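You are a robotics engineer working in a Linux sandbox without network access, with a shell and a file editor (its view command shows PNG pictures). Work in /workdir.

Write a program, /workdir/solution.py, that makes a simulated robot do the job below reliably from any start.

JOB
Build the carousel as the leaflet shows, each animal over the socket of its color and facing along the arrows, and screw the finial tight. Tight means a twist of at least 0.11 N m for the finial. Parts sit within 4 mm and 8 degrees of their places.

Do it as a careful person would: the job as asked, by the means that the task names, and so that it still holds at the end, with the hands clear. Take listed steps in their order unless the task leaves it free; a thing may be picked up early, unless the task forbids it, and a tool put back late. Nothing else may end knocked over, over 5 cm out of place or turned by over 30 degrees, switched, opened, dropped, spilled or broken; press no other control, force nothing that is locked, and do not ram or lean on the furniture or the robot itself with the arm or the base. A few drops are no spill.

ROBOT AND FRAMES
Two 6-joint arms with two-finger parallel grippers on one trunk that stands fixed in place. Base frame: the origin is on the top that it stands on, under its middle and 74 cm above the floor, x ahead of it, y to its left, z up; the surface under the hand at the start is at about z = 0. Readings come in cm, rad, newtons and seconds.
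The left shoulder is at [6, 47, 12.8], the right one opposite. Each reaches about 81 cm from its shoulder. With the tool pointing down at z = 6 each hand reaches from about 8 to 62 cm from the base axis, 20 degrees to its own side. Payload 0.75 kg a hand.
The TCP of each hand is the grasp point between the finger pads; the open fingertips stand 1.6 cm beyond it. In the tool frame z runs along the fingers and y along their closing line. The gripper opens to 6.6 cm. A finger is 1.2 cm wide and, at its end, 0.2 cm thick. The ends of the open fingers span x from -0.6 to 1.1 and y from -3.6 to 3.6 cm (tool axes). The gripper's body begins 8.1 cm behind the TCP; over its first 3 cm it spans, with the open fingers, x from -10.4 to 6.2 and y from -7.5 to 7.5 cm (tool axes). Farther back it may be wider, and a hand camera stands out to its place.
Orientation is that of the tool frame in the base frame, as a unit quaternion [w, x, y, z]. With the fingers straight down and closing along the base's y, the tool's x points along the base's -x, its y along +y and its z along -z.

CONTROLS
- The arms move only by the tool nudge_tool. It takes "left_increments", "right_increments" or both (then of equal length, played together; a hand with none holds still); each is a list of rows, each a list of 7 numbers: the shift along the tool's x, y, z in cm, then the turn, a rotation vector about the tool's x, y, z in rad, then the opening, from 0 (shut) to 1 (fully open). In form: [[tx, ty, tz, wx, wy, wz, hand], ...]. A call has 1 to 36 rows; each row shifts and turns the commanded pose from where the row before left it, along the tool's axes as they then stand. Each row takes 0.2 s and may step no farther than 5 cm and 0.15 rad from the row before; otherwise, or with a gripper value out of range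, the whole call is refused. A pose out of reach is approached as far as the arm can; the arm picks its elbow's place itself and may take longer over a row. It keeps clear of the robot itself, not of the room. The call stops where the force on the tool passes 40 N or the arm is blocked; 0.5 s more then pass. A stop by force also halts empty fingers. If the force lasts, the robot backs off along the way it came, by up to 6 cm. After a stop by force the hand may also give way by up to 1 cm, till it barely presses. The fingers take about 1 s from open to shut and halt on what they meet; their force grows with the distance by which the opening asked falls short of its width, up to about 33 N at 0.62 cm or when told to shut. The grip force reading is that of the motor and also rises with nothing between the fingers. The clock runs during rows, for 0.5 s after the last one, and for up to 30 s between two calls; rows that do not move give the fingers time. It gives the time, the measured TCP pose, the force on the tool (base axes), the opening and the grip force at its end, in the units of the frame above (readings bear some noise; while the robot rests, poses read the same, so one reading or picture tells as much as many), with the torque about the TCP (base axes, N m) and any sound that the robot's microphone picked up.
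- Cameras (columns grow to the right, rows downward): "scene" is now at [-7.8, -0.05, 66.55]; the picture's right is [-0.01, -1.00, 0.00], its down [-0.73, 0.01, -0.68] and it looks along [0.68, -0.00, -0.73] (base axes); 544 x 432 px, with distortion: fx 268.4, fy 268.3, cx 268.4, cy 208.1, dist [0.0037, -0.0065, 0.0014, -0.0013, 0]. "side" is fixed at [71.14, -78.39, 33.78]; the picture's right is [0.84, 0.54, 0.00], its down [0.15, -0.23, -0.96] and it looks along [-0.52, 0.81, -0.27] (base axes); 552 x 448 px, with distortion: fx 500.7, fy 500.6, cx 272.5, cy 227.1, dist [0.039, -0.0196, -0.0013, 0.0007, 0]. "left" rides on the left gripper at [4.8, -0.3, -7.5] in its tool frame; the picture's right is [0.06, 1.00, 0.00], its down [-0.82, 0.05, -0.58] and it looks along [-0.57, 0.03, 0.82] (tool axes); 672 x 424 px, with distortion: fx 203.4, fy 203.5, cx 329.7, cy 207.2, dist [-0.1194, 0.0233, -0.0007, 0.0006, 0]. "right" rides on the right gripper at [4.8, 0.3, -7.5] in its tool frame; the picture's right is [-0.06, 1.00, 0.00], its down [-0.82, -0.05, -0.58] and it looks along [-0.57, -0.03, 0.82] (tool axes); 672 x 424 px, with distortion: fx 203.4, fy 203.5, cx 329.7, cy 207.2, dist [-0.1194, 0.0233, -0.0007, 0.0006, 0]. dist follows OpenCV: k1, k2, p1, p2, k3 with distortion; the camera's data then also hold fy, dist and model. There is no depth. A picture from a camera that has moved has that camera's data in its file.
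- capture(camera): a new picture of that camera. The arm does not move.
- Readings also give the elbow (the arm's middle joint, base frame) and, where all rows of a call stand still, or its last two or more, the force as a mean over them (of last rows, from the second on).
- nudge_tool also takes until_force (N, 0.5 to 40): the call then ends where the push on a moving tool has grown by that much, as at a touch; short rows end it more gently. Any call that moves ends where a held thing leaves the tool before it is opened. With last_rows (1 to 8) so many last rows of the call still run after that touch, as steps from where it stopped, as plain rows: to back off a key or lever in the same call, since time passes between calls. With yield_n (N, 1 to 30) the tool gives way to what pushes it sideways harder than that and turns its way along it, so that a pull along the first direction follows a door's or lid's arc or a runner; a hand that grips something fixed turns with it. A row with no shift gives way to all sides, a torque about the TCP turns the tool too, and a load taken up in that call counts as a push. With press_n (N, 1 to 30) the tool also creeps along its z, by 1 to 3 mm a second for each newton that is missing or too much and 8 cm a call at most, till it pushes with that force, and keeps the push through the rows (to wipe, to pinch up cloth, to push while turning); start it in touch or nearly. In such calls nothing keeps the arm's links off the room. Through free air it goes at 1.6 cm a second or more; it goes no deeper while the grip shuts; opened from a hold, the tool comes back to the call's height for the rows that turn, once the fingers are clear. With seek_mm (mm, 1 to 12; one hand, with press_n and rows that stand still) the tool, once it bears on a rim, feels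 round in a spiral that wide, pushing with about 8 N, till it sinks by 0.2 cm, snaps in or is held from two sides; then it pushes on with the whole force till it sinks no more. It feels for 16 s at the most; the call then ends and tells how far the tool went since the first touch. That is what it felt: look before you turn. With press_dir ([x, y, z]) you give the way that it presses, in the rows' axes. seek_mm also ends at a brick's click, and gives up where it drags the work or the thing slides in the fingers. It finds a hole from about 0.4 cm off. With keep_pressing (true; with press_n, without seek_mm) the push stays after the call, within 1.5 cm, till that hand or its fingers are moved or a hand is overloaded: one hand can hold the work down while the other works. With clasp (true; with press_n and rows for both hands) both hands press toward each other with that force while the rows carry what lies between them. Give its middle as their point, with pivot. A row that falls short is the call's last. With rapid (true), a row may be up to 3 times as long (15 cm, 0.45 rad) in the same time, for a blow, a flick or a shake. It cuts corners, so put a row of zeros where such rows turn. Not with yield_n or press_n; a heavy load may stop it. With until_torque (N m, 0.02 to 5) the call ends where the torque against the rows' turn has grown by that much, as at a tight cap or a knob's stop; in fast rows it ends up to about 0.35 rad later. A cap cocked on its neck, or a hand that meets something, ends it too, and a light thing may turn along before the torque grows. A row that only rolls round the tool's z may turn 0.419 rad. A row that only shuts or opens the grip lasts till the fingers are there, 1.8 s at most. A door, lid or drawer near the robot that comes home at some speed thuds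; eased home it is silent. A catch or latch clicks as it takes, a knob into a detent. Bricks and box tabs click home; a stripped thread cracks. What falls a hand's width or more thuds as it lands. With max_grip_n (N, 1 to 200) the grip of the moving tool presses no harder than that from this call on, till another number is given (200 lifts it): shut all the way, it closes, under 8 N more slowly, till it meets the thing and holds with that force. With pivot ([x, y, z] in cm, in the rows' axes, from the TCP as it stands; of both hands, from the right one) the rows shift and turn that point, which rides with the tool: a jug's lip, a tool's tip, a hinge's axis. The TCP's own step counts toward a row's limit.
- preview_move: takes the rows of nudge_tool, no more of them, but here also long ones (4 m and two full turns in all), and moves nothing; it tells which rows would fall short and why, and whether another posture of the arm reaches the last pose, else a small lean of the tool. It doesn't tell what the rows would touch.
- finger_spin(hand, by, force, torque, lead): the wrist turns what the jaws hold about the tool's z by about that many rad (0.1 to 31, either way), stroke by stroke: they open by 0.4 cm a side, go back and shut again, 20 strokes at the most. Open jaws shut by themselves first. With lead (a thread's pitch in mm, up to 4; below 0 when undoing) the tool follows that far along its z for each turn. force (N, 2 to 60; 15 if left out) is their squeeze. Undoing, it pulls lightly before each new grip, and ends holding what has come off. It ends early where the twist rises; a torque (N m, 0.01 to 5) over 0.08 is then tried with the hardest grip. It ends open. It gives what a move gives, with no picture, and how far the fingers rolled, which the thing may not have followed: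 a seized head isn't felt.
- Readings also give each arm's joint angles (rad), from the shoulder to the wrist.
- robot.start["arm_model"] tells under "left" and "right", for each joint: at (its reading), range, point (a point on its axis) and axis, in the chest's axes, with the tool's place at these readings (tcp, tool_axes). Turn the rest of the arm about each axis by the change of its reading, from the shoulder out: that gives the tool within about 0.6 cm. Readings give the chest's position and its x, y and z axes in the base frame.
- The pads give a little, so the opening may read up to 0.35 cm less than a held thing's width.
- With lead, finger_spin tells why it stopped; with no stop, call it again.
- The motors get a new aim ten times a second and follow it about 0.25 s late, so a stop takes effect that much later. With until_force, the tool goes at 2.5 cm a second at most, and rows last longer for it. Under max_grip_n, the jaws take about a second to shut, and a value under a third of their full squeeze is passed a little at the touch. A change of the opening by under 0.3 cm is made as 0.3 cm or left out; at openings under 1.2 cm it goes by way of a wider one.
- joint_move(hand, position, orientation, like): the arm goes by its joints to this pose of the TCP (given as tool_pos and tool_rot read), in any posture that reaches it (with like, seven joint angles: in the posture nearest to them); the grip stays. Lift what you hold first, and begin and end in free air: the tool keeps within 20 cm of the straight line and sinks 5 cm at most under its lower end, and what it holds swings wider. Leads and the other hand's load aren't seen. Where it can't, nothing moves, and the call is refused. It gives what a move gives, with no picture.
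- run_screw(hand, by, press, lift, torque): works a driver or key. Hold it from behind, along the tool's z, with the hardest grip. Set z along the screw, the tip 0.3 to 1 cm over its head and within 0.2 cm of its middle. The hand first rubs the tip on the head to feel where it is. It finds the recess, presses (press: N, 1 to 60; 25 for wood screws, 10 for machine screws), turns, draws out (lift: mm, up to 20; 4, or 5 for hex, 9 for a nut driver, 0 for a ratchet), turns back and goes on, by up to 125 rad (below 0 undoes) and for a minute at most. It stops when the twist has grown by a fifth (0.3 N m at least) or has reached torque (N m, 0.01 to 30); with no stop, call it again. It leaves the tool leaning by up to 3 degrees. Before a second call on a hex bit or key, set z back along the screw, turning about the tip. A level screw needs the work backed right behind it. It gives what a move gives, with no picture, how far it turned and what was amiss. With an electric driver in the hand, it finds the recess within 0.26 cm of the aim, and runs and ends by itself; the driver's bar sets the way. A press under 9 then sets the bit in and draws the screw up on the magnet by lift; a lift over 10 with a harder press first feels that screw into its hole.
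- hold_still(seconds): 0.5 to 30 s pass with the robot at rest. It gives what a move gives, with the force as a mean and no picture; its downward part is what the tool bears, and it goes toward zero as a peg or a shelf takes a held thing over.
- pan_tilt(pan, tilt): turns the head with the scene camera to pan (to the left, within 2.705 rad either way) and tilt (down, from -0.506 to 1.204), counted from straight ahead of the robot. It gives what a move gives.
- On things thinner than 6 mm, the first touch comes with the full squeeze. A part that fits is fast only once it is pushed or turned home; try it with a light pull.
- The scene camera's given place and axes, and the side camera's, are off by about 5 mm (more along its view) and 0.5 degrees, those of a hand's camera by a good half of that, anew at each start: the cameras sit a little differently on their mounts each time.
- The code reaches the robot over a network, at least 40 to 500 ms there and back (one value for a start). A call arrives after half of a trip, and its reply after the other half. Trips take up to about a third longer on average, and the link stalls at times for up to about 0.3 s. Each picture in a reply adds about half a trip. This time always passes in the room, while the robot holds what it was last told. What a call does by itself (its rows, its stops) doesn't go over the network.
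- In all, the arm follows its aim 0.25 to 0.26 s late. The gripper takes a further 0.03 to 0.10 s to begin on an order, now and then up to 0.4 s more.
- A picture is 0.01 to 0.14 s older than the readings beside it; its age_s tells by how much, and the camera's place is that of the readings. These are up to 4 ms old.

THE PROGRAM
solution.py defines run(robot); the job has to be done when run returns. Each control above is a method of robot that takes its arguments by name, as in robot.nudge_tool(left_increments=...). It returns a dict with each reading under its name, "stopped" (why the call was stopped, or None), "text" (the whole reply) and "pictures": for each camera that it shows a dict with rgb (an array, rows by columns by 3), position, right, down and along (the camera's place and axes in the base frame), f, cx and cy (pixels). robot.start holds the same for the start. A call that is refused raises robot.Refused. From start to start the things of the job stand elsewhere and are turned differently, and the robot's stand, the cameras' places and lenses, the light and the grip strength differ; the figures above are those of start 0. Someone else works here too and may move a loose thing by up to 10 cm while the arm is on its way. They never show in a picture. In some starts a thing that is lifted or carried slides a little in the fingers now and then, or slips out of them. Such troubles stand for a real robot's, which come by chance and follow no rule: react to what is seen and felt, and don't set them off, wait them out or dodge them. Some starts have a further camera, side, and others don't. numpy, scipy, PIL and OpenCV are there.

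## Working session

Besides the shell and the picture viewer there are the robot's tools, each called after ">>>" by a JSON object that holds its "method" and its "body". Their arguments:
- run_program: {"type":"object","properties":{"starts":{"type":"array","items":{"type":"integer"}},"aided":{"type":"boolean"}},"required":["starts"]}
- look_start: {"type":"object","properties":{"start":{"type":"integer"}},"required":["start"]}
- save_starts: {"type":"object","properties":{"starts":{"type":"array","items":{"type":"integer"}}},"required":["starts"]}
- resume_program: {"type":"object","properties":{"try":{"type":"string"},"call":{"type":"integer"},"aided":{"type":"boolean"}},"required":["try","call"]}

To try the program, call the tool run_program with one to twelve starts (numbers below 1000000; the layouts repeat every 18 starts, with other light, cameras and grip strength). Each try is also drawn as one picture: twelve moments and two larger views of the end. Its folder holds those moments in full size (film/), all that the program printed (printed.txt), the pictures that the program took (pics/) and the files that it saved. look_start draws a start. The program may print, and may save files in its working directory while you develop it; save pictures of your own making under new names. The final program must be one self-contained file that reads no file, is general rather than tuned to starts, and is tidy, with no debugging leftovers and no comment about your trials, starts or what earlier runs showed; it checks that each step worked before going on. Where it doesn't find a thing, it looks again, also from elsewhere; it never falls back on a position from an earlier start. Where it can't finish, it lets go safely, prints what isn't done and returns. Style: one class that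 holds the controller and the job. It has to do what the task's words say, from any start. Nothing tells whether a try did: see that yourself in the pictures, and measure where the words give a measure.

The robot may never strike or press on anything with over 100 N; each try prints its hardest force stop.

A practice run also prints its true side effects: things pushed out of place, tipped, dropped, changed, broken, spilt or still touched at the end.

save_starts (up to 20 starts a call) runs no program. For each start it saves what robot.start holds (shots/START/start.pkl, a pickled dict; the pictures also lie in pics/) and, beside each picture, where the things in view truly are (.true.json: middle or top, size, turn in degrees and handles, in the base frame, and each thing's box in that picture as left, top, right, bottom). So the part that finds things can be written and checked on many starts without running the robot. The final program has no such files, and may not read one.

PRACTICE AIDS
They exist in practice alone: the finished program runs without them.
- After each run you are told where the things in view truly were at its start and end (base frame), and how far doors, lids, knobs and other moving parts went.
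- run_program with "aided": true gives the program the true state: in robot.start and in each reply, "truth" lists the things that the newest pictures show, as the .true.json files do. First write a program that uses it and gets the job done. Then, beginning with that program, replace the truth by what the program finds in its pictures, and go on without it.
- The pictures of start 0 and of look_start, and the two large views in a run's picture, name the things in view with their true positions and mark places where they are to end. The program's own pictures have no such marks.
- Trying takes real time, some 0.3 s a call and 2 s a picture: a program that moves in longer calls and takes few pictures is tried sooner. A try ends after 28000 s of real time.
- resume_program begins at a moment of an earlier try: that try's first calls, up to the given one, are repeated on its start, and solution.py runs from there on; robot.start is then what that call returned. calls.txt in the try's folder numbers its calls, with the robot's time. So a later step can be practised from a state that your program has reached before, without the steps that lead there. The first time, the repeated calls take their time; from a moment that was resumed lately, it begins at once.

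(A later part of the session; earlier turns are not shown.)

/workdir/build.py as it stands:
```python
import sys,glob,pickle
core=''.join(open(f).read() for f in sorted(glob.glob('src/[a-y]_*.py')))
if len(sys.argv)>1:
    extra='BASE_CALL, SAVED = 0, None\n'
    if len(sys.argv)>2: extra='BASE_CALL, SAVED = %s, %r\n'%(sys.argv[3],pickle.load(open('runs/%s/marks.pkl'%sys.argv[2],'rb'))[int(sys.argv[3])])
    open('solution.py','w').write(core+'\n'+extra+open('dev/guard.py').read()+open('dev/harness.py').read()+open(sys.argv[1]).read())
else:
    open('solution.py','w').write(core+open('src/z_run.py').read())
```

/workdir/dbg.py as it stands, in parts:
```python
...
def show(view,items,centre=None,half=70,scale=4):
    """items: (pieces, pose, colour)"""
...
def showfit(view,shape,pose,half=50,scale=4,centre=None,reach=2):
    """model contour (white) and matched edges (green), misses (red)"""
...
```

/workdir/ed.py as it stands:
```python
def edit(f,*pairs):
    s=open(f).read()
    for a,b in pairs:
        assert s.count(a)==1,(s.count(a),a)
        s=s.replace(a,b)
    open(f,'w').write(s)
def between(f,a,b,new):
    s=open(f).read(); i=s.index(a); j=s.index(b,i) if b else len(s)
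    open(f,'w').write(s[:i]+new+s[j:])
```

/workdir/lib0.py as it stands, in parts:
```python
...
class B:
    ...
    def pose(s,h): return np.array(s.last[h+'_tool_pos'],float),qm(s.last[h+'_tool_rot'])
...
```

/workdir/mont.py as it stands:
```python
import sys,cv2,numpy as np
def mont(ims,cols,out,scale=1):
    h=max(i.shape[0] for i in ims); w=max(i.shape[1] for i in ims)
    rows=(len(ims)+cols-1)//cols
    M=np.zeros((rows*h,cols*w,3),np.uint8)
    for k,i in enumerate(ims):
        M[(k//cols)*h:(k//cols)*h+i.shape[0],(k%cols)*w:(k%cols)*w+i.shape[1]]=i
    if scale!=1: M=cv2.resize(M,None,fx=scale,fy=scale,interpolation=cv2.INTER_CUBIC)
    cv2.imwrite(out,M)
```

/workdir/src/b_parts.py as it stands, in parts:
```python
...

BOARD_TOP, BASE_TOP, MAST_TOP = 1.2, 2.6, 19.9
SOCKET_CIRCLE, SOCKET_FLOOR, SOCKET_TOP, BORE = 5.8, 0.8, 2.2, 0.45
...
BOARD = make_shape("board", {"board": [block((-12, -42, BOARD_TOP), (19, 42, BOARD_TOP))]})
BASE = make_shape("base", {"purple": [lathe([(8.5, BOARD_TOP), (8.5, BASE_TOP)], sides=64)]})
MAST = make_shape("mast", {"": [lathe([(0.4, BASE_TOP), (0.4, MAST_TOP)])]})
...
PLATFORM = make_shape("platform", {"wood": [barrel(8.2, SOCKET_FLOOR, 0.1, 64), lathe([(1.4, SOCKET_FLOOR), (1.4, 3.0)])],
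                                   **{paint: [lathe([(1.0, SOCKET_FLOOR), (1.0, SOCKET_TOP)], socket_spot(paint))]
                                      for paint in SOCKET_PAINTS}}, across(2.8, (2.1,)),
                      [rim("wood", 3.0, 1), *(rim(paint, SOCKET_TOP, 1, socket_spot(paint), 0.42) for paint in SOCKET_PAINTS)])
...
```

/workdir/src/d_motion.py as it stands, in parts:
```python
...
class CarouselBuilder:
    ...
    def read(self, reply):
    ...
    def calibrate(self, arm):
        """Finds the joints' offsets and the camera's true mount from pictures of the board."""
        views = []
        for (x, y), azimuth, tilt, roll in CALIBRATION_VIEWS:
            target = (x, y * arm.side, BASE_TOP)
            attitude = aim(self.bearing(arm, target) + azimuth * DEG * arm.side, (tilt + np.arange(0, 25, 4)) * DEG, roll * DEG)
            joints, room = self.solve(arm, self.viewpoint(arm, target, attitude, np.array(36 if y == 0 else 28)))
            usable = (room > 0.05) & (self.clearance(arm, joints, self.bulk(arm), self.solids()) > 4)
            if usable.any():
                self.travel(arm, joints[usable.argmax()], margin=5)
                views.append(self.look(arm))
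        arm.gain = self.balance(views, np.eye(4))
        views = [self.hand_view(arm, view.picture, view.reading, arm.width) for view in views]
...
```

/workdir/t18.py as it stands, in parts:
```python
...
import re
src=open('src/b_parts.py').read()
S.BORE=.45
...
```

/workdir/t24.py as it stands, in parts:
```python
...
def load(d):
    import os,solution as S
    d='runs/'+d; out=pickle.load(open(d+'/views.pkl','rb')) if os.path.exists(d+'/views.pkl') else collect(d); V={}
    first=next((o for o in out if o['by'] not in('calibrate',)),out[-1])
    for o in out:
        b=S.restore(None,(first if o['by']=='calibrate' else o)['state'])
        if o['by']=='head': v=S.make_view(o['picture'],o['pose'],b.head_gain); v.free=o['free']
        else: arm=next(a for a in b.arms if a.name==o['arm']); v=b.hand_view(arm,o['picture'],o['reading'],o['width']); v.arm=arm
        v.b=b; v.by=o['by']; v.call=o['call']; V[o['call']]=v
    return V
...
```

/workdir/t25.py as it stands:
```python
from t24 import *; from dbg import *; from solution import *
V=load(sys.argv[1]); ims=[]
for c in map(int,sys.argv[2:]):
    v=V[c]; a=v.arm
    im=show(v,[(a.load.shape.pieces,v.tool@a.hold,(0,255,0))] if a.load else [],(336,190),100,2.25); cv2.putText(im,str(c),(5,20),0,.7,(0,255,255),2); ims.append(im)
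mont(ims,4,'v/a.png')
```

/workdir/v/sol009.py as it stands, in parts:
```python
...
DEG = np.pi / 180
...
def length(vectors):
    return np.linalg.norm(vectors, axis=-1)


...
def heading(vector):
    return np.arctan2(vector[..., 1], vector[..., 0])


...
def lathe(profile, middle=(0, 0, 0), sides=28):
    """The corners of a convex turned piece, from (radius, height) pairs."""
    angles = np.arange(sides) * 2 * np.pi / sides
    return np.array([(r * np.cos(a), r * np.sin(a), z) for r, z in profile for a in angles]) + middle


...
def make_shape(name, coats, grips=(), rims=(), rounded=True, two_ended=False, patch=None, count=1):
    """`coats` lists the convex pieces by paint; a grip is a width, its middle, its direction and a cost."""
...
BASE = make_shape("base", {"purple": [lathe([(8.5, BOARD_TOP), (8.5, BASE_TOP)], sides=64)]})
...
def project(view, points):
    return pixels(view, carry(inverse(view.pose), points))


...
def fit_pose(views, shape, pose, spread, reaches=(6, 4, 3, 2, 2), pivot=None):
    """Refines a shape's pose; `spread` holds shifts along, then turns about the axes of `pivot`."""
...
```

View /workdir/start0/pics/000_scene.png

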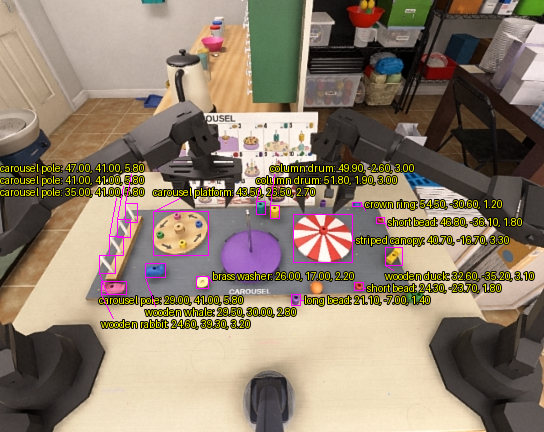

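```bash
cd /workdir && ls runs runs/009_start4 && cat runs/009_start4/printed.txt | cut -c1-220 && cat dbg.py replay.py && cat shots/0/pics/*scene.true.json | head -60
```

```text
runs:
002_start0
003_start0
004_start0
004_start3
005_start0
005_start3
006_start13
006_start2
006_start7
006_start8
007_start0
007_start13
007_start3
007_start6
008_start13
008_start4
008_start6
009_start0
009_start4
010_start4

runs/009_start4:
calls.txt
film
film.png
log.pkl
marks.pkl
pics
printed.txt
solution.py
views.pkl
-- washer None call 43 t 91.4
 plan left cost 3.4 at [-8.59 12.62  2.12] lean 0 None
 picked w 3.09 [ 1.65  0.61 -0.51  0.01 -1.5   0.05] share 0.69
 option 18 cost 1.8 depth 15.7 of 17.3
 feel [ 0.21  0.19  0.63 -0.01 -1.52  0.02] share 0.81 off [-0.68 -2.36  0.9 ]
 mouth [-1.28  0.39  0.  ] share 0.78
 feel [-0.09  0.03  0.21  0.02  0.01  0.01] share 0.81
 peck [0 0] miss 0.19 in 4 from [-0.3   0.1   0.93] to [ 0.41  0.94 -8.35] dq [ 1.76 16.21  0.37  6.63  5.88 -7.58] F [-4.0, 2.9, -0.4]
 lowered [ 0.1  -0.96  1.15] F [2.6, 0.5, 3.5]
 feel [-0.3   0.01 -0.4  -0.01  0.49 -0.03] share 0.55 tip [ 0.09 -0.53  1.3 ]
 seat [ 1.32 -0.96  3.89  0.   -0.04 -0.37] share 0.68
-- platform None call 78 t 152.4
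 plan left cost 2.7 at [ 8.98 22.19  1.24] lean 0 None
 picked w 2.73 [ 1.43  0.19  0.32 -1.01  0.34  0.6 ] share 0.42
 option 12 cost 1.9 depth 16.9 of 16.9
 feel [-0.05  0.29  0.34 -0.16  0.03  0.43] share 0.45 off [  2.94 -10.03   0.46]
 mouth [-1.73  2.7   0.  ] share 0.59
 feel [ 0.05 -0.62  0.08 -3.29 -0.14  3.58] share 0.71
 peck [0 0] miss 1.96 in 8 from [1.03 1.49 7.09] to [ 2.56 -0.75  4.67] dq [ 0.84 12.62 -9.42 -4.15  2.43  0.07] F [-2.9, 5.8, 10.4]
 peck [0.9 0. ] miss 0.85 in 8 from [0.39 0.66 6.27] to [-0.26 -1.09 -8.69] dq [-3.97 27.01  1.88  3.04  1.79 -2.29] F [-1.9, 2.4, 1.8]
 lowered [ 1.95 -4.42  8.13] F [-4.2, 8.7, 10.1]
 feel [ 0.17 -0.19 -0.7  -0.48 -0.9   0.75] share 0.65 tip [ 1.75 -3.64  8.56]
 seat [-0.64  1.39  8.51  0.1   0.11 -0.51] share 0.72
-- teal drum None call 121 t 230.2
 plan left cost 2.4 at [16.98 -2.86  1.23] lean 0 None
 picked w 2.88 [-0.01  0.75  0.4   0.07  0.74  0.08] share 0.85
 option 22 cost 1.9 depth 10.4 of 13.9
 feel [ 0.    0.03 -0.19  0.03  0.11  0.04] share 0.66 off [ 1.5  -1.85  1.73]
 mouth [-0.57 -0.79 -0.  ] share 0.62
 feel [-0.16  0.02  0.36  0.06  0.51  0.04] share 0.71
 peck [0 0] miss 1.03 in 8 from [-0.57  0.78 -0.4 ] to [-0.58  0.36 -4.13] dq [ 0.53  6.76  0.18 -3.12 -0.24  2.08] F [-1.8, 4.6, 2.7]
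 lowered [ 0.   -0.71  0.94] F [1.6, -1.3, 3.4]
 feel [-1.16  0.02  1.34 -0.04  4.93 -0.03] share 0.37 tip [ 2.33 -2.14  0.13]
 seat [ 2.11 -1.47  2.62 -0.12 -0.26 -0.13] share 0.56
-- yellow drum None call 161 t 286.1
 plan left cost 1.7 at [14.63  4.66  1.25] lean 0 None
 picked w 2.70 [-0.45  0.67 -2.21  0.11  0.61  0.11] share 0.96
 option 22 cost 1.2 depth 10.3 of 10.3
 feel [-0.03  0.08 -0.21  0.04 -0.19  0.03] share 0.95 off [ 2.22 -1.31  1.67]
 mouth [-0.05 -0.81 -0.  ] share 0.84
 feel [-0.01  0.02 -0.01  0.05  0.12  0.05] share 0.95
 peck [0 0] miss 0.22 in 0 from [-0.11  0.62  4.88] to [ 0.66 -1.12 -4.05] dq [ 2.29 16.31  2.55 -4.48 -8.33  3.38] F [-1.8, 0.9, 7.3]
 lowered [ 0.48 -1.41  7.79] F [-1.2, 0.1, 10.3]
 feel [ 0.17 -0.13 -0.86 -0.05  0.5  -0.04] share 0.48 tip [ 0.33 -1.21  8.58]
 seat [ 1.38 -1.96  6.93  0.06 -0.31  0.59] share 0.56
-- pole blue call 183 t 326.3
 plan left cost 0.9 at [-5.5 36.5  1.2] lean 0 None
 picked w 0.69 [-0.24  0.09 -1.1   0.04 -0.03  0.04] share 0.33
 option 23 cost 0.6 depth 1.4 of 1.4
 feel [ 0.78  0.24 -0.06  0.1  -0.54  0.09] share 0.53 off [-1.88  4.71  0.75]
 mouth [ 0.21 -5.31  0.  ] share 0.87
 feel [ 0.07  0.05 -0.12  0.02  0.21  0.02] share 0.84
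 peck [0 0] miss 0.73 in 8 from [ 0.24 -1.15  5.86] to [ 0.88 -2.32  3.32] dq [ 0.35  9.24 -3.72 -4.93 -0.73  4.65] F [-4.6, 3.2, 16.2]
 peck [0.9 0. ] miss 0.43 in 8 from [-0.11 -0.4   7.96] to [ 1.51 -4.44  2.93] dq [ -1.31  19.64  -6.96 -17.01 -10.73  -4.91] F [-5.3, 4.2, 11.4]
 peck [0.45 0.78] miss 2.81 in 8 from [-1.25  0.56  5.23] to [ 1.34 -2.89  2.57] dq [ -1.06  11.88  -4.52 -12.97 -13.43   0.89] F [-5.4, 4.7, 10.3]
 peck [-0.45  0.78] miss 2.01 in 8 from [-0.35  0.76  5.69] to [-0.44 -1.28  2.22] dq [-0.23 13.51 -5.37 -9.46 -0.23 -3.04] F [-5.0, 4.1, 10.3]
 peck [-0.9  0. ] miss 1.40 in 8 from [ 0.14 -1.38  7.81] to [ 0.18 -4.22  1.61] dq [-2.75 20.84 -8.44 -7.14 -3.44 -5.75] F [-3.8, 3.2, 11.4]
 peck [-0.45 -0.78] miss 0.75 in 8 from [ 1.25 -1.05  4.41] to [ 0.36 -4.1   1.03] dq [ -2.06  14.71  -6.56 -12.08   0.26  -1.61] F [-2.5, 2.6, 10.3]
 peck [ 0.45 -0.78] miss 0.86 in 8 from [ 1.2  -0.07  3.2 ] to [ 0.88 -3.2   0.24] dq [ -1.26  12.93  -4.19 -15.7   -3.43   0.32] F [-4.0, 2.9, 9.2]
 peck [1.62 0.53] miss 0.07 in 2 from [2.04 0.15 3.64] to [ 0.83 -0.23 -0.9 ] dq [ 0.58 13.34 -3.63 -4.82  5.22 -2.67] F [-4.6, 3.1, 7.0]
 peck [1.   1.38] miss 0.18 in 5 from [1.38 0.84 5.56] to [-0.84  1.46 -1.81] dq [-0.43 15.66  1.52 -4.75  2.97  3.08] F [-1.5, 2.8, 7.4]
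 peck [0.  1.7] miss 0.69 in 8 from [-0.19  0.11  8.79] to [-2.48  0.4  -2.94] dq [-1.48 26.02  0.41 -5.99  0.6   5.64] F [-3.8, 2.7, 6.2]
 peck [-1.    1.38] miss 0.96 in 8 from [ 0.5  -0.48  8.15] to [-3.45  0.54 -3.93] dq [-2.07 25.98  0.58 -3.25  6.59  3.72] F [-4.5, 2.7, 2.0]
 lowered [-5.2  -7.14  6.2 ] F [0.9, -1.3, 7.5]
 feel [ 1.48 -0.67  0.32 -0.3  -1.79 -0.3 ] share 0.20 tip [-4.81 -6.49  6.77]
 seat [ 0.88 -0.89  0.37  0.02  0.03 -0.04] share 0.36
-- pole pink call 310 t 527.9
 plan left cost 1.0 at [ 0.5 36.5  1.2] lean 0 None
 picked w 0.66 [ 0.57  0.36 -0.68  0.18 -0.48  0.17] share 0.86
 option 0 cost 0.6 depth 1.4 of 1.4
 feel [ 0.42  0.38 -0.14  0.17 -0.16  0.17] share 0.88 off [-2.66 -3.47  1.39]
 mouth [ 0.33 -1.42 -0.  ] share 0.05
 feel [ 0.02  0.01  0.04  0.02 -0.09  0.01] share 0.89
 peck [0 0] miss 1.64 in 8 from [0.14 0.43 5.47] to [-0.66  1.02 -7.72] dq [ 1.13 22.94  0.02 -4.79 -6.49  4.69] F [-3.4, 11.1, 2.4]
 lowered [ 1.73 -2.43  6.4 ] F [2.9, -10.2, 4.3]
 feel [ 0.06  0.29  0.04  0.15 -0.07  0.15] share 0.84 tip [ 1.73 -2.49  6.4 ]
 seat [ 0.11 -1.12  0.42 -0.14  0.06 -0.06] share 0.22
-- end call 341 t 573.8
calls 343 clock 580.8 cpu 19
from mont import mont
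import cv2,numpy as np
import solution as S
def show(view,items,centre=None,half=70,scale=4):
    """items: (pieces, pose, colour)"""
    im=(np.clip(view.rgb,0,1)**.8*255).astype(np.uint8)[...,::-1]
    if centre is None: x0=y0=0; x1,y1=im.shape[1],im.shape[0]
    else:
        c=np.int32(np.clip(centre,half,np.array(im.shape[1::-1])-half)); x0,y0=c-half; x1,y1=c+half
    im=cv2.resize(im[y0:y1,x0:x1],None,fx=scale,fy=scale,interpolation=cv2.INTER_CUBIC)
    for pieces,pose,col in items:
        for p in pieces:
            u=S.pixels(view,S.outline(view,S.carry(S.inverse(view.pose)@pose,p),2)[0])
            for a in (u-[x0,y0]+.5)*scale-.5:
                if np.all(np.abs(a)<5000): cv2.circle(im,tuple(np.int32(np.rint(a)).tolist()),1 if scale>2 else 0,col,-1)
    return im
def showfit(view,shape,pose,half=50,scale=4,centre=None,reach=2):
    """model contour (white) and matched edges (green), misses (red)"""
    seen=S.inverse(view.pose)@pose
    if centre is None: centre=S.project(view,[S.spot_of(pose,shape.middle)])[0]
    im=show(view,[],centre,half,scale); c=np.int32(np.clip(centre,half,np.array(view.rgb.shape[1::-1])-half)); o=c-half
    P=lambda u:tuple(np.int32(np.rint((u-o+.5)*scale-.5)).tolist())
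    for pts,spots,normals,paint,hollow in S.contours(view,shape,seen):
        off,good=S.find_edges(view,spots,normals,paint,reach,hollow)
        for u,n,d,g in zip(spots,normals,off,good):
            cv2.circle(im,P(u),1,(255,255,255) if g else (0,0,255),-1)
            if g: cv2.line(im,P(u),P(u+n*d),(0,255,0),1)
    return im
"""Offline robots: Replay(run folder) feeds recorded replies; Ideal(start) moves perfectly and shows the start's pictures."""
import pickle,glob,cv2,numpy as np,json
from scipy.spatial.transform import Rotation as Rot
class Replay:
    offline=True
    class Refused(Exception): pass
    def __init__(s,d):
        s.d=d; s.start,s.log=pickle.load(open(d+'/log.pkl','rb')); s.i=0; s.files=sorted(f for f in glob.glob(d+'/pics/*.png') if '/000_' not in f); s.files.sort(key=lambda f:int(f.split('/')[-1].split('_')[0])); s.k=0
    def __getattr__(s,a):
        def f(**k):
            if s.i>=len(s.log): raise KeyboardInterrupt('end of log')
            n,kk,x=s.log[s.i]
            if n!=a: raise KeyboardInterrupt('log differs at %d: %s vs %s'%(s.i,n,a))
            s.i+=1
            if isinstance(x,str): raise s.Refused(x)
            x=dict(x); P={}
            for c,p in x['pictures'].items():
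                P[c]=dict(p,rgb=cv2.imread(s.files[s.k])[...,::-1].copy()); assert c in s.files[s.k]; s.k+=1
            x['pictures']=P
            return x
        return f
class Ideal:
    offline=True
    class Refused(Exception): pass
    def __init__(s,k):
        s.start=pickle.load(open(f'shots/{k}/start.pkl','rb')); s.now=dict(s.start); s.rows=0
        s.start['truth']=json.load(open(f'shots/{k}/pics/000_scene.true.json'))['things']
    def nudge_tool(s,**k):
        s.now=dict(s.now)
        for h in('left','right'):
            rows=k.get(h+'_increments')
            if not rows: continue
            assert 1<=len(rows)<=36
            q=s.now[h+'_tool_rot']; R=Rot.from_quat([*q[1:],q[0]]); p=np.array(s.now[h+'_tool_pos'])
            for r in rows:
                assert np.linalg.norm(r[:3])<=5 and np.linalg.norm(r[3:6])<=.15 and 0<=r[6]<=1,r
                p=p+R.apply(r[:3]); R=R*Rot.from_rotvec(r[3:6]); s.rows+=1
            q=R.as_quat(); s.now[h+'_tool_pos']=list(p); s.now[h+'_tool_rot']=[q[3],*q[:3]]; s.now[h+'_width']=r[6]*6.6
        return s.now
    def __getattr__(s,a): return lambda **k: s.now
{"time_s": 0.0, "things": [{"name": "brass washer", "centre": [26.0, 17.0, 2.2], "size": [3.2, 3.2, 0.4], "yaw": -90.0, "tilt": 0, "foot_top_z": [2.0, 2.4], "box": [196, 276, 208, 288]}, {"name": "carousel platform", "centre": [43.5, 26.5, 2.7], "size": [16.4, 16.4, 3.0], "yaw": -70.0, "tilt": 0, "foot_top_z": [1.2, 4.2], "box": [153, 211, 208, 255]}, {"name": "column drum", "centre": [51.8, 1.9, 3.0], "size": [3.0, 3.0, 3.6], "yaw": 95.0, "tilt": 0, "foot_top_z": [1.2, 4.8], "box": [256, 201, 265, 214]}, {"name": "column drum", "centre": [49.9, -2.6, 3.0], "size": [3.0, 3.0, 3.6], "yaw": 5.0, "tilt": 0, "foot_top_z": [1.2, 4.8], "box": [270, 205, 279, 218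]}, {"name": "striped canopy", "centre": [40.7, -16.7, 3.3], "size": [17.6, 17.6, 4.2], "yaw": 7.0, "tilt": 0, "foot_top_z": [1.2, 5.4], "box": [293, 214, 352, 262]}, {"name": "crown ring", "centre": [54.5, -30.6, 1.2], "size": [2.8, 2.8, 1.2], "yaw": 152.0, "tilt": 37, "foot_top_z": [-0.4, 2.7], "box": [352, 202, 361, 206]}, {"name": "carousel pole", "centre": [29.0, 41.0, 5.8], "size": [0.8, 0.8, 9.2], "yaw": -90.0, "tilt": 0, "foot_top_z": [1.2, 10.4], "box": [99, 255, 115, 273]}, {"name": "short bead", "centre": [24.3, -23.7, 1.8], "size": [1.9, 1.9, 1.2], "yaw": -170.0, "tilt": 0, "foot_top_z": [1.2, 2.4], "box": [354, 282, 363, 290]}, {"name": "wooden duck", "centre": [32.6, -35.2, 3.1], "size": [5.3, 1.6, 3.7], "yaw": -50.0, "tilt": 0, "foot_top_z": [1.2, 4.9], "box": [385, 247, 402, 265]}, {"name": "carousel pole", "centre": [35.0, 41.0, 5.8], "size": [0.8, 0.8, 9.2], "yaw": -90.0, "tilt": 0, "foot_top_z": [1.2, 10.4], "box": [109, 236, 123, 255]}, {"name": "long bead", "centre": [21.1, -7.0, 1.4], "size": [1.9, 1.9, 2.8], "yaw": 125.0, "tilt": 0, "foot_top_z": [0.0, 2.8], "box": [291, 294, 300, 305]}, {"name": "wooden whale", "centre": [29.5, 30.0, 2.8], "size": [5.2, 1.6, 3.2], "yaw": 101.0, "tilt": 0, "foot_top_z": [1.2, 4.4], "box": [145, 263, 165, 277]}, {"name": "carousel pole", "centre": [41.0, 41.0, 5.8], "size": [0.8, 0.8, 9.2], "yaw": -90.0, "tilt": 0, "foot_top_z": [1.2, 10.4], "box": [117, 219, 130, 237]}, {"name": "short bead", "centre": [46.8, -36.1, 1.8], "size": [1.9, 1.9, 1.2], "yaw": -2.0, "tilt": 0, "foot_top_z": [1.2, 2.4], "box": [376, 217, 384, 223]}, {"name": "wooden rabbit", "centre": [24.6, 39.3, 3.2], "size": [5.1, 1.6, 3.9], "yaw": 97.0, "tilt": 0, "foot_top_z": [1.2, 5.1], "box": [101, 281, 126, 294]}, {"name": "carousel pole", "centre":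 [47.0, 41.0, 5.8], "size": [0.8, 0.8, 9.2], "yaw": -90.0, "tilt": 0, "foot_top_z": [1.2, 10.4], "box": [125, 203, 137, 222]}]}
```

```bash
cd /workdir && python3 t25.py 009_start4 57 62 65 67 85 90 93 96 132 141 144 146 194 199 201 204 && echo ok
```

```text
ok
```

View /workdir/v/a.png

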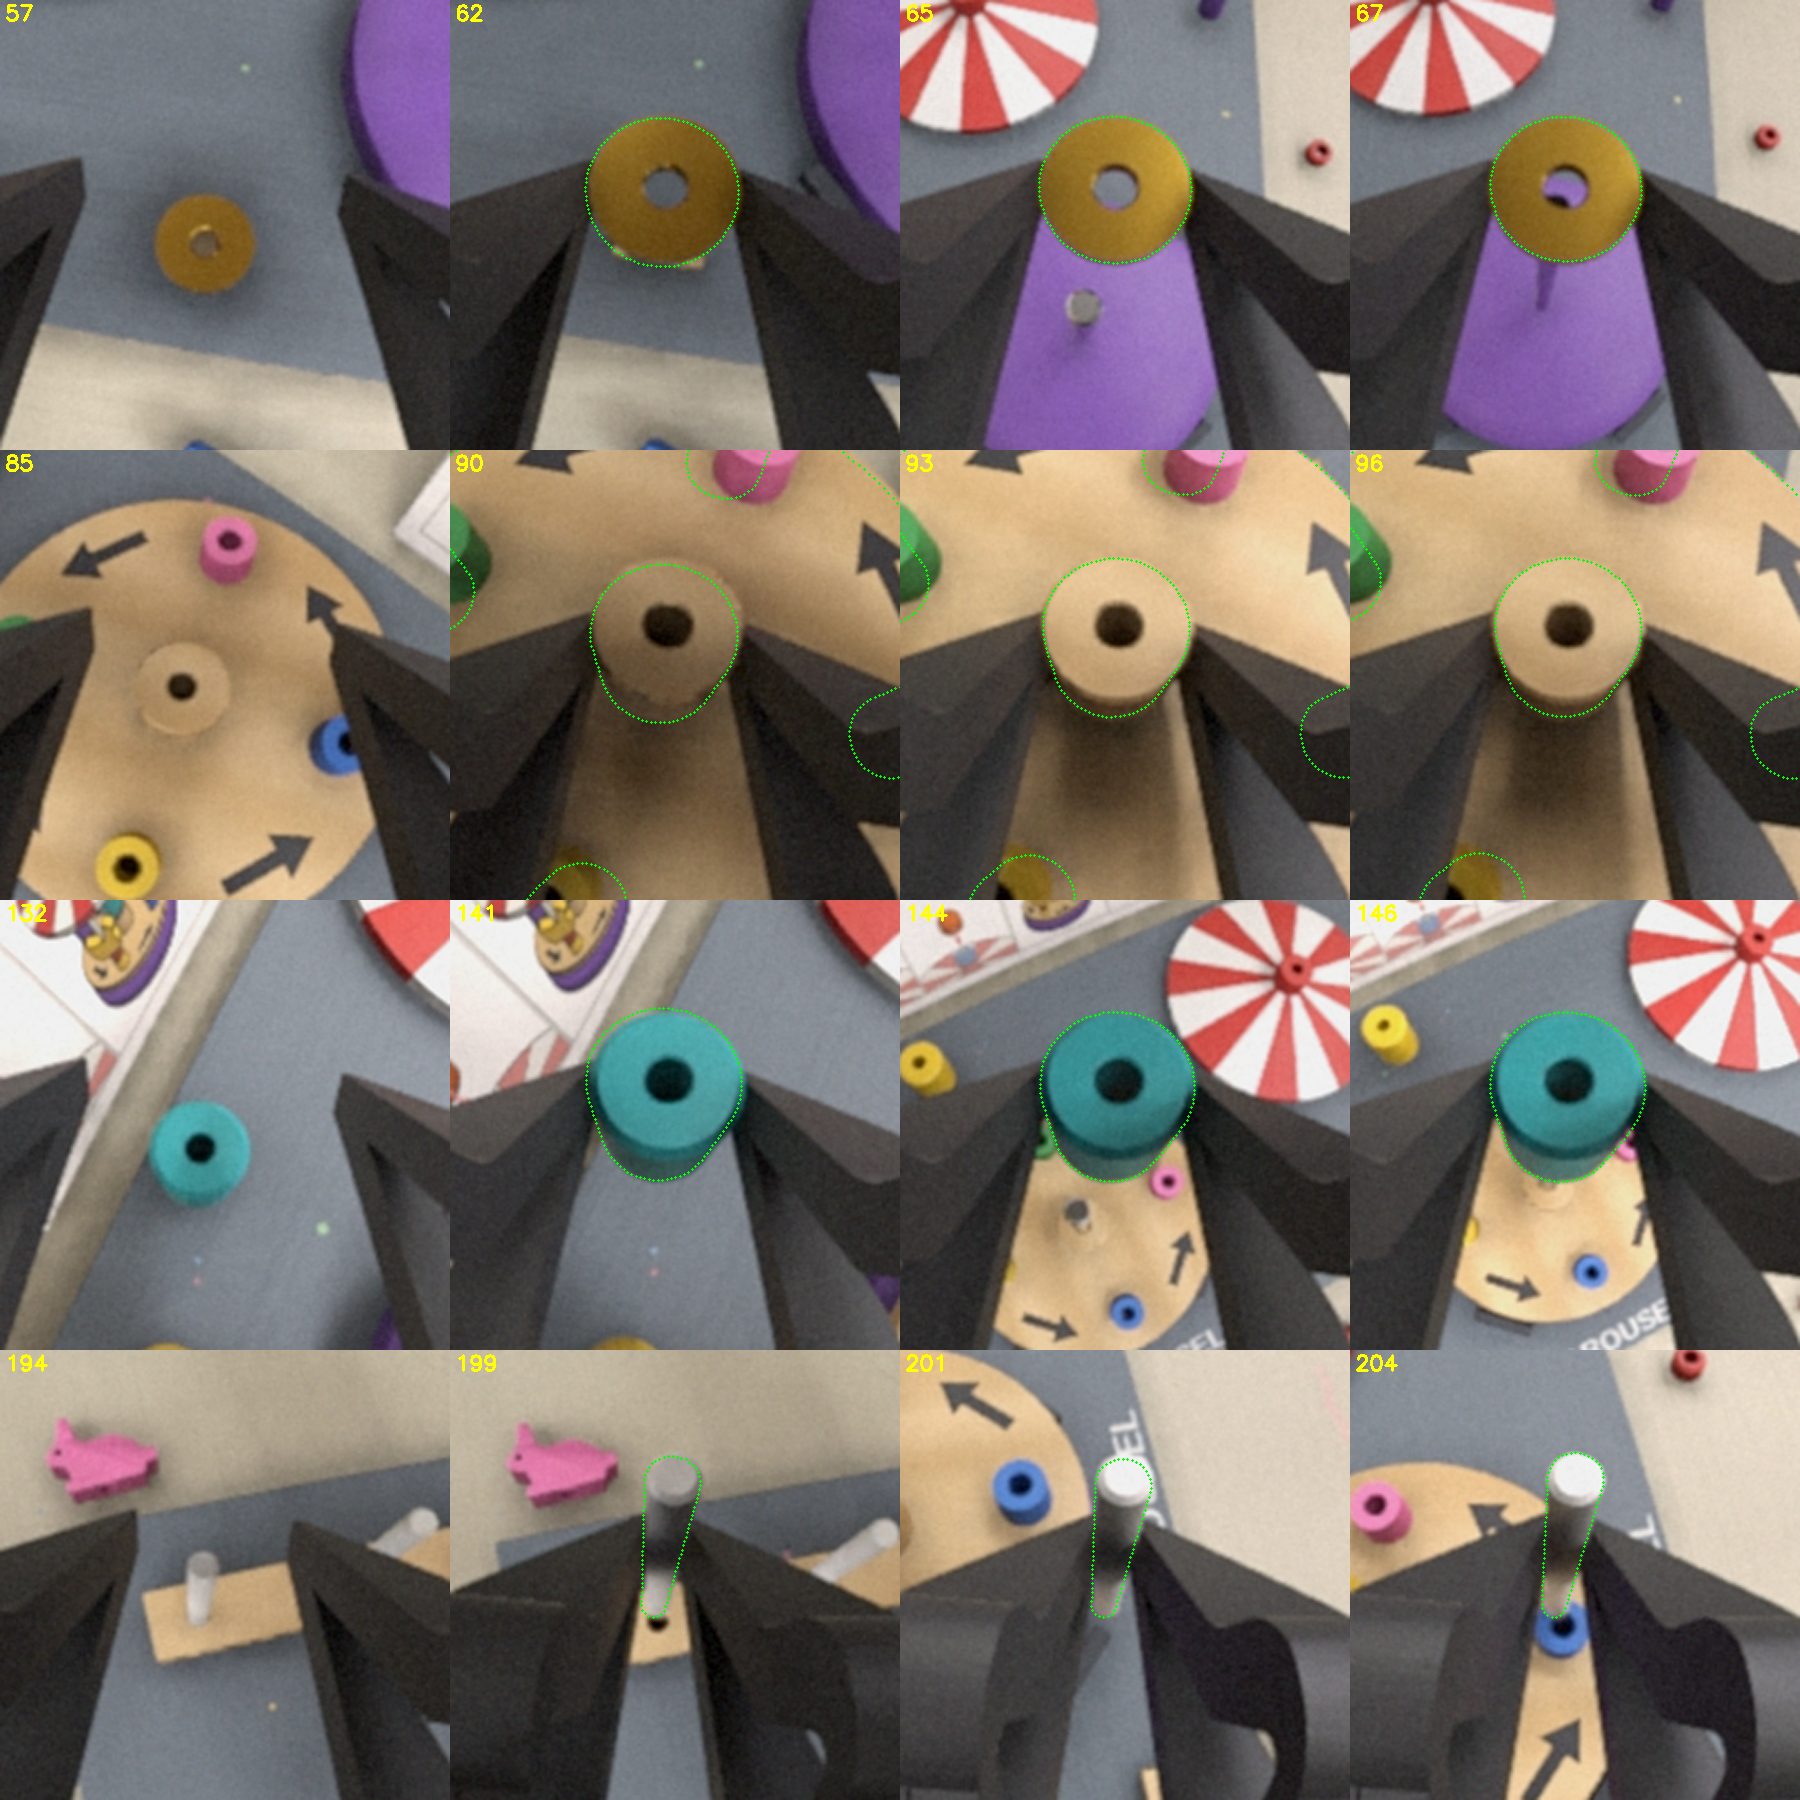

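```bash
cd /workdir && cat > t26.py <<'E'
from t24 import *; from dbg import *; from solution import *
V=load('009_start4'); print([(c,v.by) for c,v in V.items() if c<60])
ims=[]
cal=[v for c,v in V.items() if v.by=='calibrate']
for v in cal:
    u=project(v,[(0,0,19.5)])[0]; print(v.call,v.arm.name,v.pose[:3,3],u)
    if 40<u[0]<630 and 20<u[1]<400:
        im=show(v,[([lathe([(0.4,17),(0.4,19.9)])],np.eye(4),(0,255,0))],u,25,8); cv2.putText(im,str(v.call),(5,20),0,.7,(0,255,255),2); ims.append(im)
mont(ims[:12],4,'v/a.png')
E
python3 t26.py
```

```text
[(8, 'calibrate'), (10, 'calibrate'), (12, 'calibrate'), (14, 'calibrate'), (16, 'calibrate'), (19, 'calibrate'), (21, 'calibrate'), (23, 'calibrate'), (26, 'calibrate'), (28, 'calibrate'), (30, 'calibrate'), (32, 'calibrate'), (35, 'calibrate'), (38, 'calibrate'), (40, 'calibrate'), (42, 'calibrate'), (44, 'head'), (46, 'examine'), (48, 'examine'), (50, 'examine'), (52, 'examine'), (54, 'examine'), (57, 'pick')]
8 left [-5.09 34.83 28.85] [-139.7   270.75]
10 left [-5.45 39.3  27.67] [374.11 325.78]
12 left [-9.97 13.92 33.79] [315.12 205.17]
14 left [-4.59 21.56 31.97] [402.72 164.56]
16 left [-14.53   7.4   35.18] [319.79  56.67]
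19 left [-2.79 16.07 35.37] [338.53  45.57]
21 left [-17.69   9.33  33.06] [258.94 159.71]
23 left [-12.85  15.22  29.49] [181.13 276.97]
26 right [ -3.63 -36.79  29.03] [583.02 282.28]
28 right [ -9.66 -30.29  27.12] [1292.71 -806.83]
30 right [ -8.02 -15.35  33.85] [332.6  219.65]
32 right [-16.42 -13.92  31.42] [431.29 150.26]
35 right [-12.02  -9.85  34.15] [311.93  25.82]
38 right [ -0.42 -16.47  35.35] [331.17  49.47]
40 right [ -0.36 -19.32  32.5 ] [249.05 169.02]
42 right [ -4.45 -21.16  30.69] [263.79 301.51]
```

View /workdir/v/a.png

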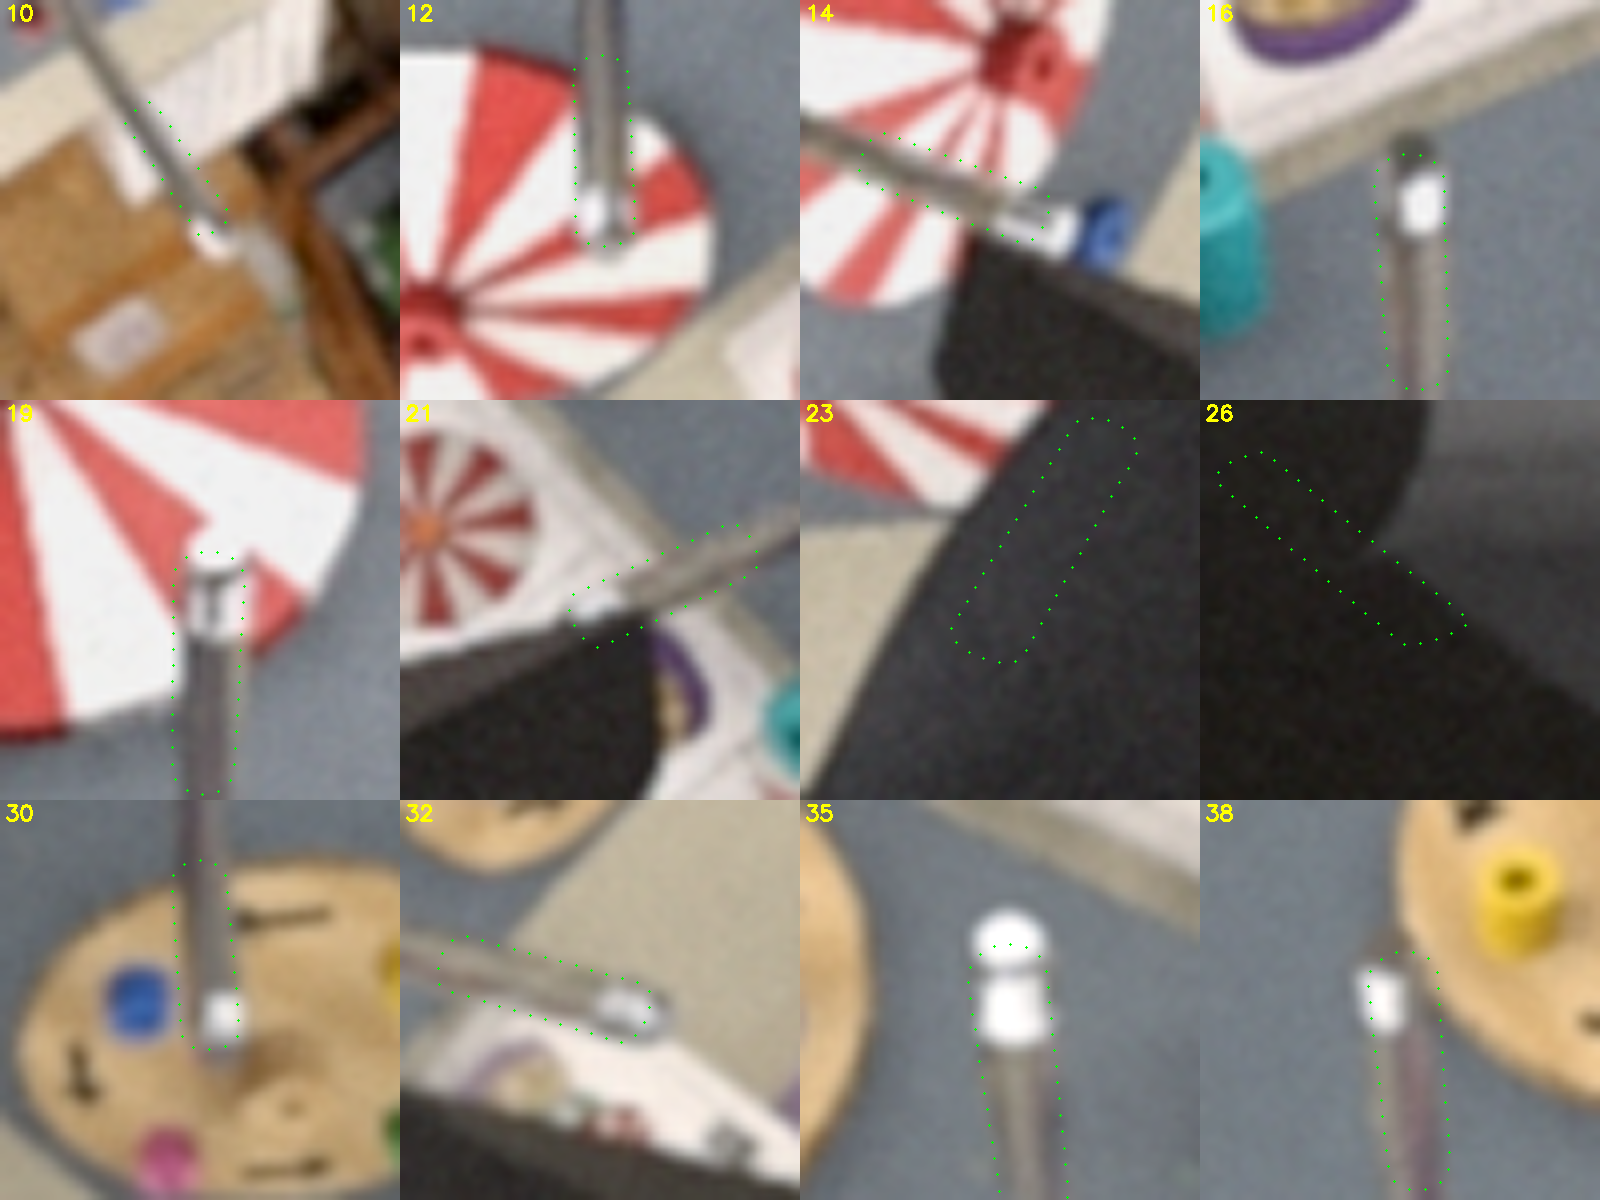

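```bash
cd /workdir && cat > t26.py <<'E'
from t24 import *; from dbg import *; from solution import *
for run in ('009_start4','009_start0'):
    V=load(run)
    cal=[v for c,v in V.items() if v.by=='calibrate']
    for side in ('left','right'):
        vs=[v for v in cal if v.arm.name==side and length(v.pose[:2,3])<26]
        for r in (0.36,0.4):
            M=make_shape('m',{'':[lathe([(r,8),(r,20.3)])]})
            p,sh=fit_pose(vs,M,np.eye(4),[.3,.3,.5,1e-4,1e-4,1e-4],(4,3,2,2))
            print(run,side,r,p[:3,3]+[0,0,20.3],round(sh,2))
V=load('009_start4')
ims=[]
for c in (14,23,32,42,78):
    v=V[c]; u=project(v,[(0,0,3)])[0]
    ims.append(show(v,[(BASE.pieces,np.eye(4),(0,255,0)),([lathe([(8.5,3.4)],sides=64)],np.eye(4),(0,255,255))],u,75 if c<70 else 150,4 if c<70 else 2))
import cv2
s=cv2.imread('shots/4/pics/000_side.png') 
if s is None: s=cv2.imread('shots/0/pics/000_side.png')
ims.append(cv2.resize(s[190:340,200:350],None,fx=4,fy=4,interpolation=cv2.INTER_CUBIC))
mont(ims,3,'v/a.png')
E
python3 t26.py
```

```text
009_start4 left 0.36 [-0.01  0.02 20.2 ] 0.59
009_start4 left 0.4 [-0.02  0.02 20.18] 0.59
009_start4 right 0.36 [-0.07 -0.12 20.35] 0.59
009_start4 right 0.4 [-0.09 -0.11 20.34] 0.61
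009_start0 left 0.36 [-0.07  0.07 20.26] 0.58
009_start0 left 0.4 [-0.09  0.07 20.31] 0.54
009_start0 right 0.36 [-0.08 -0.11 20.22] 0.56
009_start0 right 0.4 [-0.11 -0.08 20.25] 0.57
```

View /workdir/v/a.png

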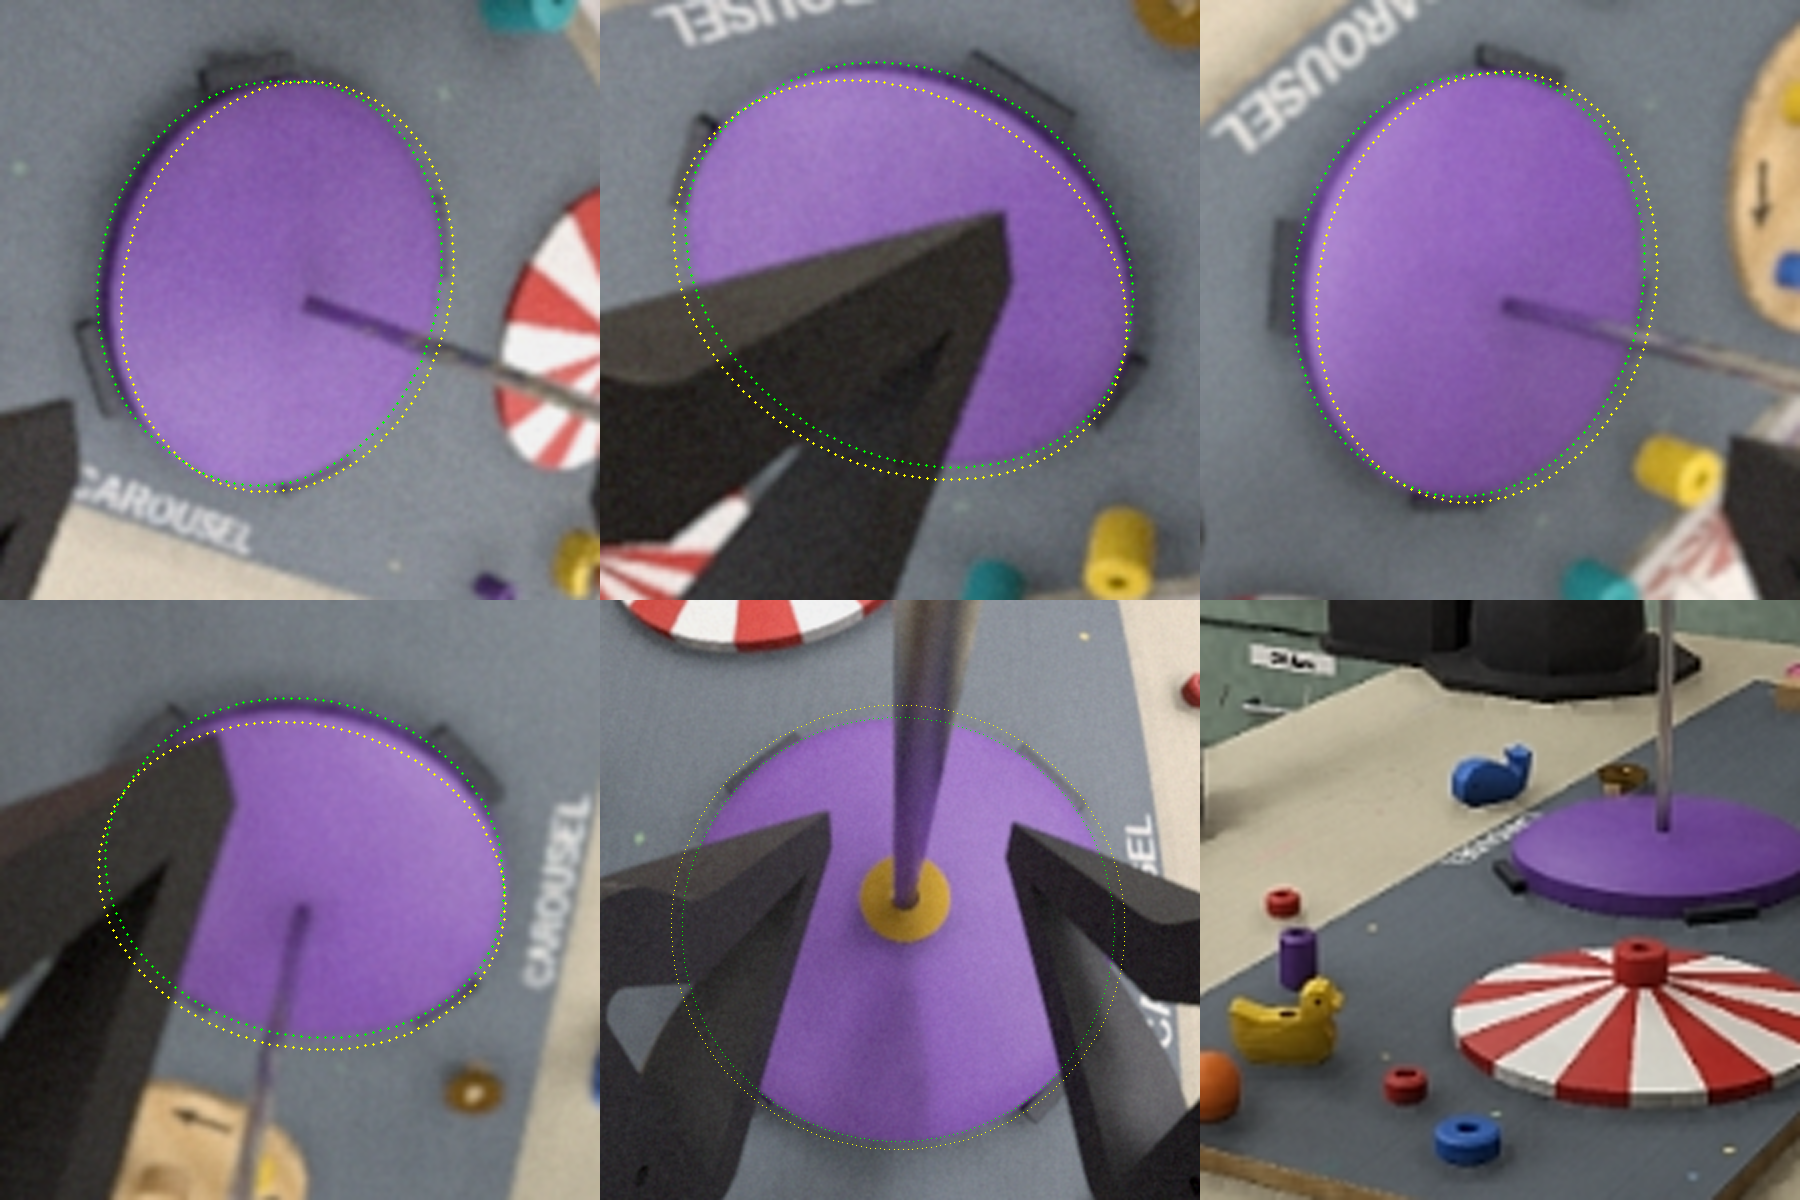

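```bash
cd /workdir && python3 - <<'E'
from ed import *
edit('src/b_parts.py',("BOARD_TOP, BASE_TOP, MAST_TOP = 1.2, 2.6, 19.9","BOARD_TOP, BASE_TOP, MAST_TOP = 1.2, 3.4, 20.3"),
 ('[lathe([(8.5, BOARD_TOP), (8.5, BASE_TOP)], sides=64)]','[lathe([(8.5, BOARD_TOP), (8.5, 2.6), (1.6, BASE_TOP)], sides=64)]'))
edit('src/d_motion.py',("target = (x, y * arm.side, BASE_TOP)","target = (x, y * arm.side, 2.6)"))
E
python3 build.py dev/e3.py; cat > t26.py <<'E'
from t24 import *; from dbg import *; from solution import *
V=load('009_start4'); ims=[]
th=next(t for t in V[85].b.things if t.shape is PLATFORM); print(heading(th.pose[:3,0])/DEG, th.pose[:3,3])
for c in (81,83,85):
    v=V[c]; ims.append(showfit(v,PLATFORM,th.pose,150,2,reach=4))
    for sp in (0.02,0.3):
        p,s=fit_pose([v],PLATFORM,th.pose,[.3,.3,.05,.004,.004,sp],(12,8,5,3,2,2)); print(c,sp,heading(p[:3,0])/DEG,p[:3,3],s)
V=load('009_start0'); print([(c,v.by) for c,v in V.items() if c>42]); print(open('runs/009_start0/printed.txt').read()[-600:])
for c,v in list(V.items())[16:19]:
    print(c,[(t.shape.name,t.pose[:2,3].round(1).tolist()) for t in v.b.things if t.shape.patch=='yellow'])
    u=project(v,[(-8.5,12.5,2.2)])[0]; ims.append(show(v,[],u,50,6))
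mont(ims,3,'v/a.png')
E
python3 t26.py
```

```text
-70.09326247993798 [ 8.98 22.19  1.24]
81 0.02 -70.0730780605785 [ 8.98 22.21  1.23] 0.8834087963349339
81 0.3 -70.07586781014598 [ 8.98 22.21  1.23] 0.8834476017183582
83 0.02 -70.12574274964882 [ 8.99 22.14  1.21] 0.8157309987050674
83 0.3 -70.12165737100634 [ 8.99 22.14  1.21] 0.8172787929618792
85 0.02 -69.88666551501969 [ 8.97 22.13  1.26] 0.8854447745238812
85 0.3 -69.88101882507483 [ 8.97 22.13  1.26] 0.884045273580602
[(43, 'head'), (45, 'examine'), (47, 'examine'), (49, 'examine'), (51, 'examine'), (54, 'head'), (56, 'examine'), (58, 'examine'), (61, 'head')]
-- washer None call 42 t 92.7
Traceback (most recent call last):
  File "solution.py", line 1404, in harness
    try: job(t)
         ~~~^^^
  File "solution.py", line 1456, in job
    th = b.find(shape); st = b.station(shape, socket)
  File "solution.py", line 1261, in find
    raise Setback(f"the {shape.name} is not in view")
<run_path>.Setback: the washer is not in view
calls 63 clock 132.5 cpu 5

43 []
45 [('duck', [-1.1, -40.4]), ('yellow drum', [16.2, -7.0])]
47 [('duck', [-1.1, -40.4]), ('yellow drum', [16.2, -7.0])]
```

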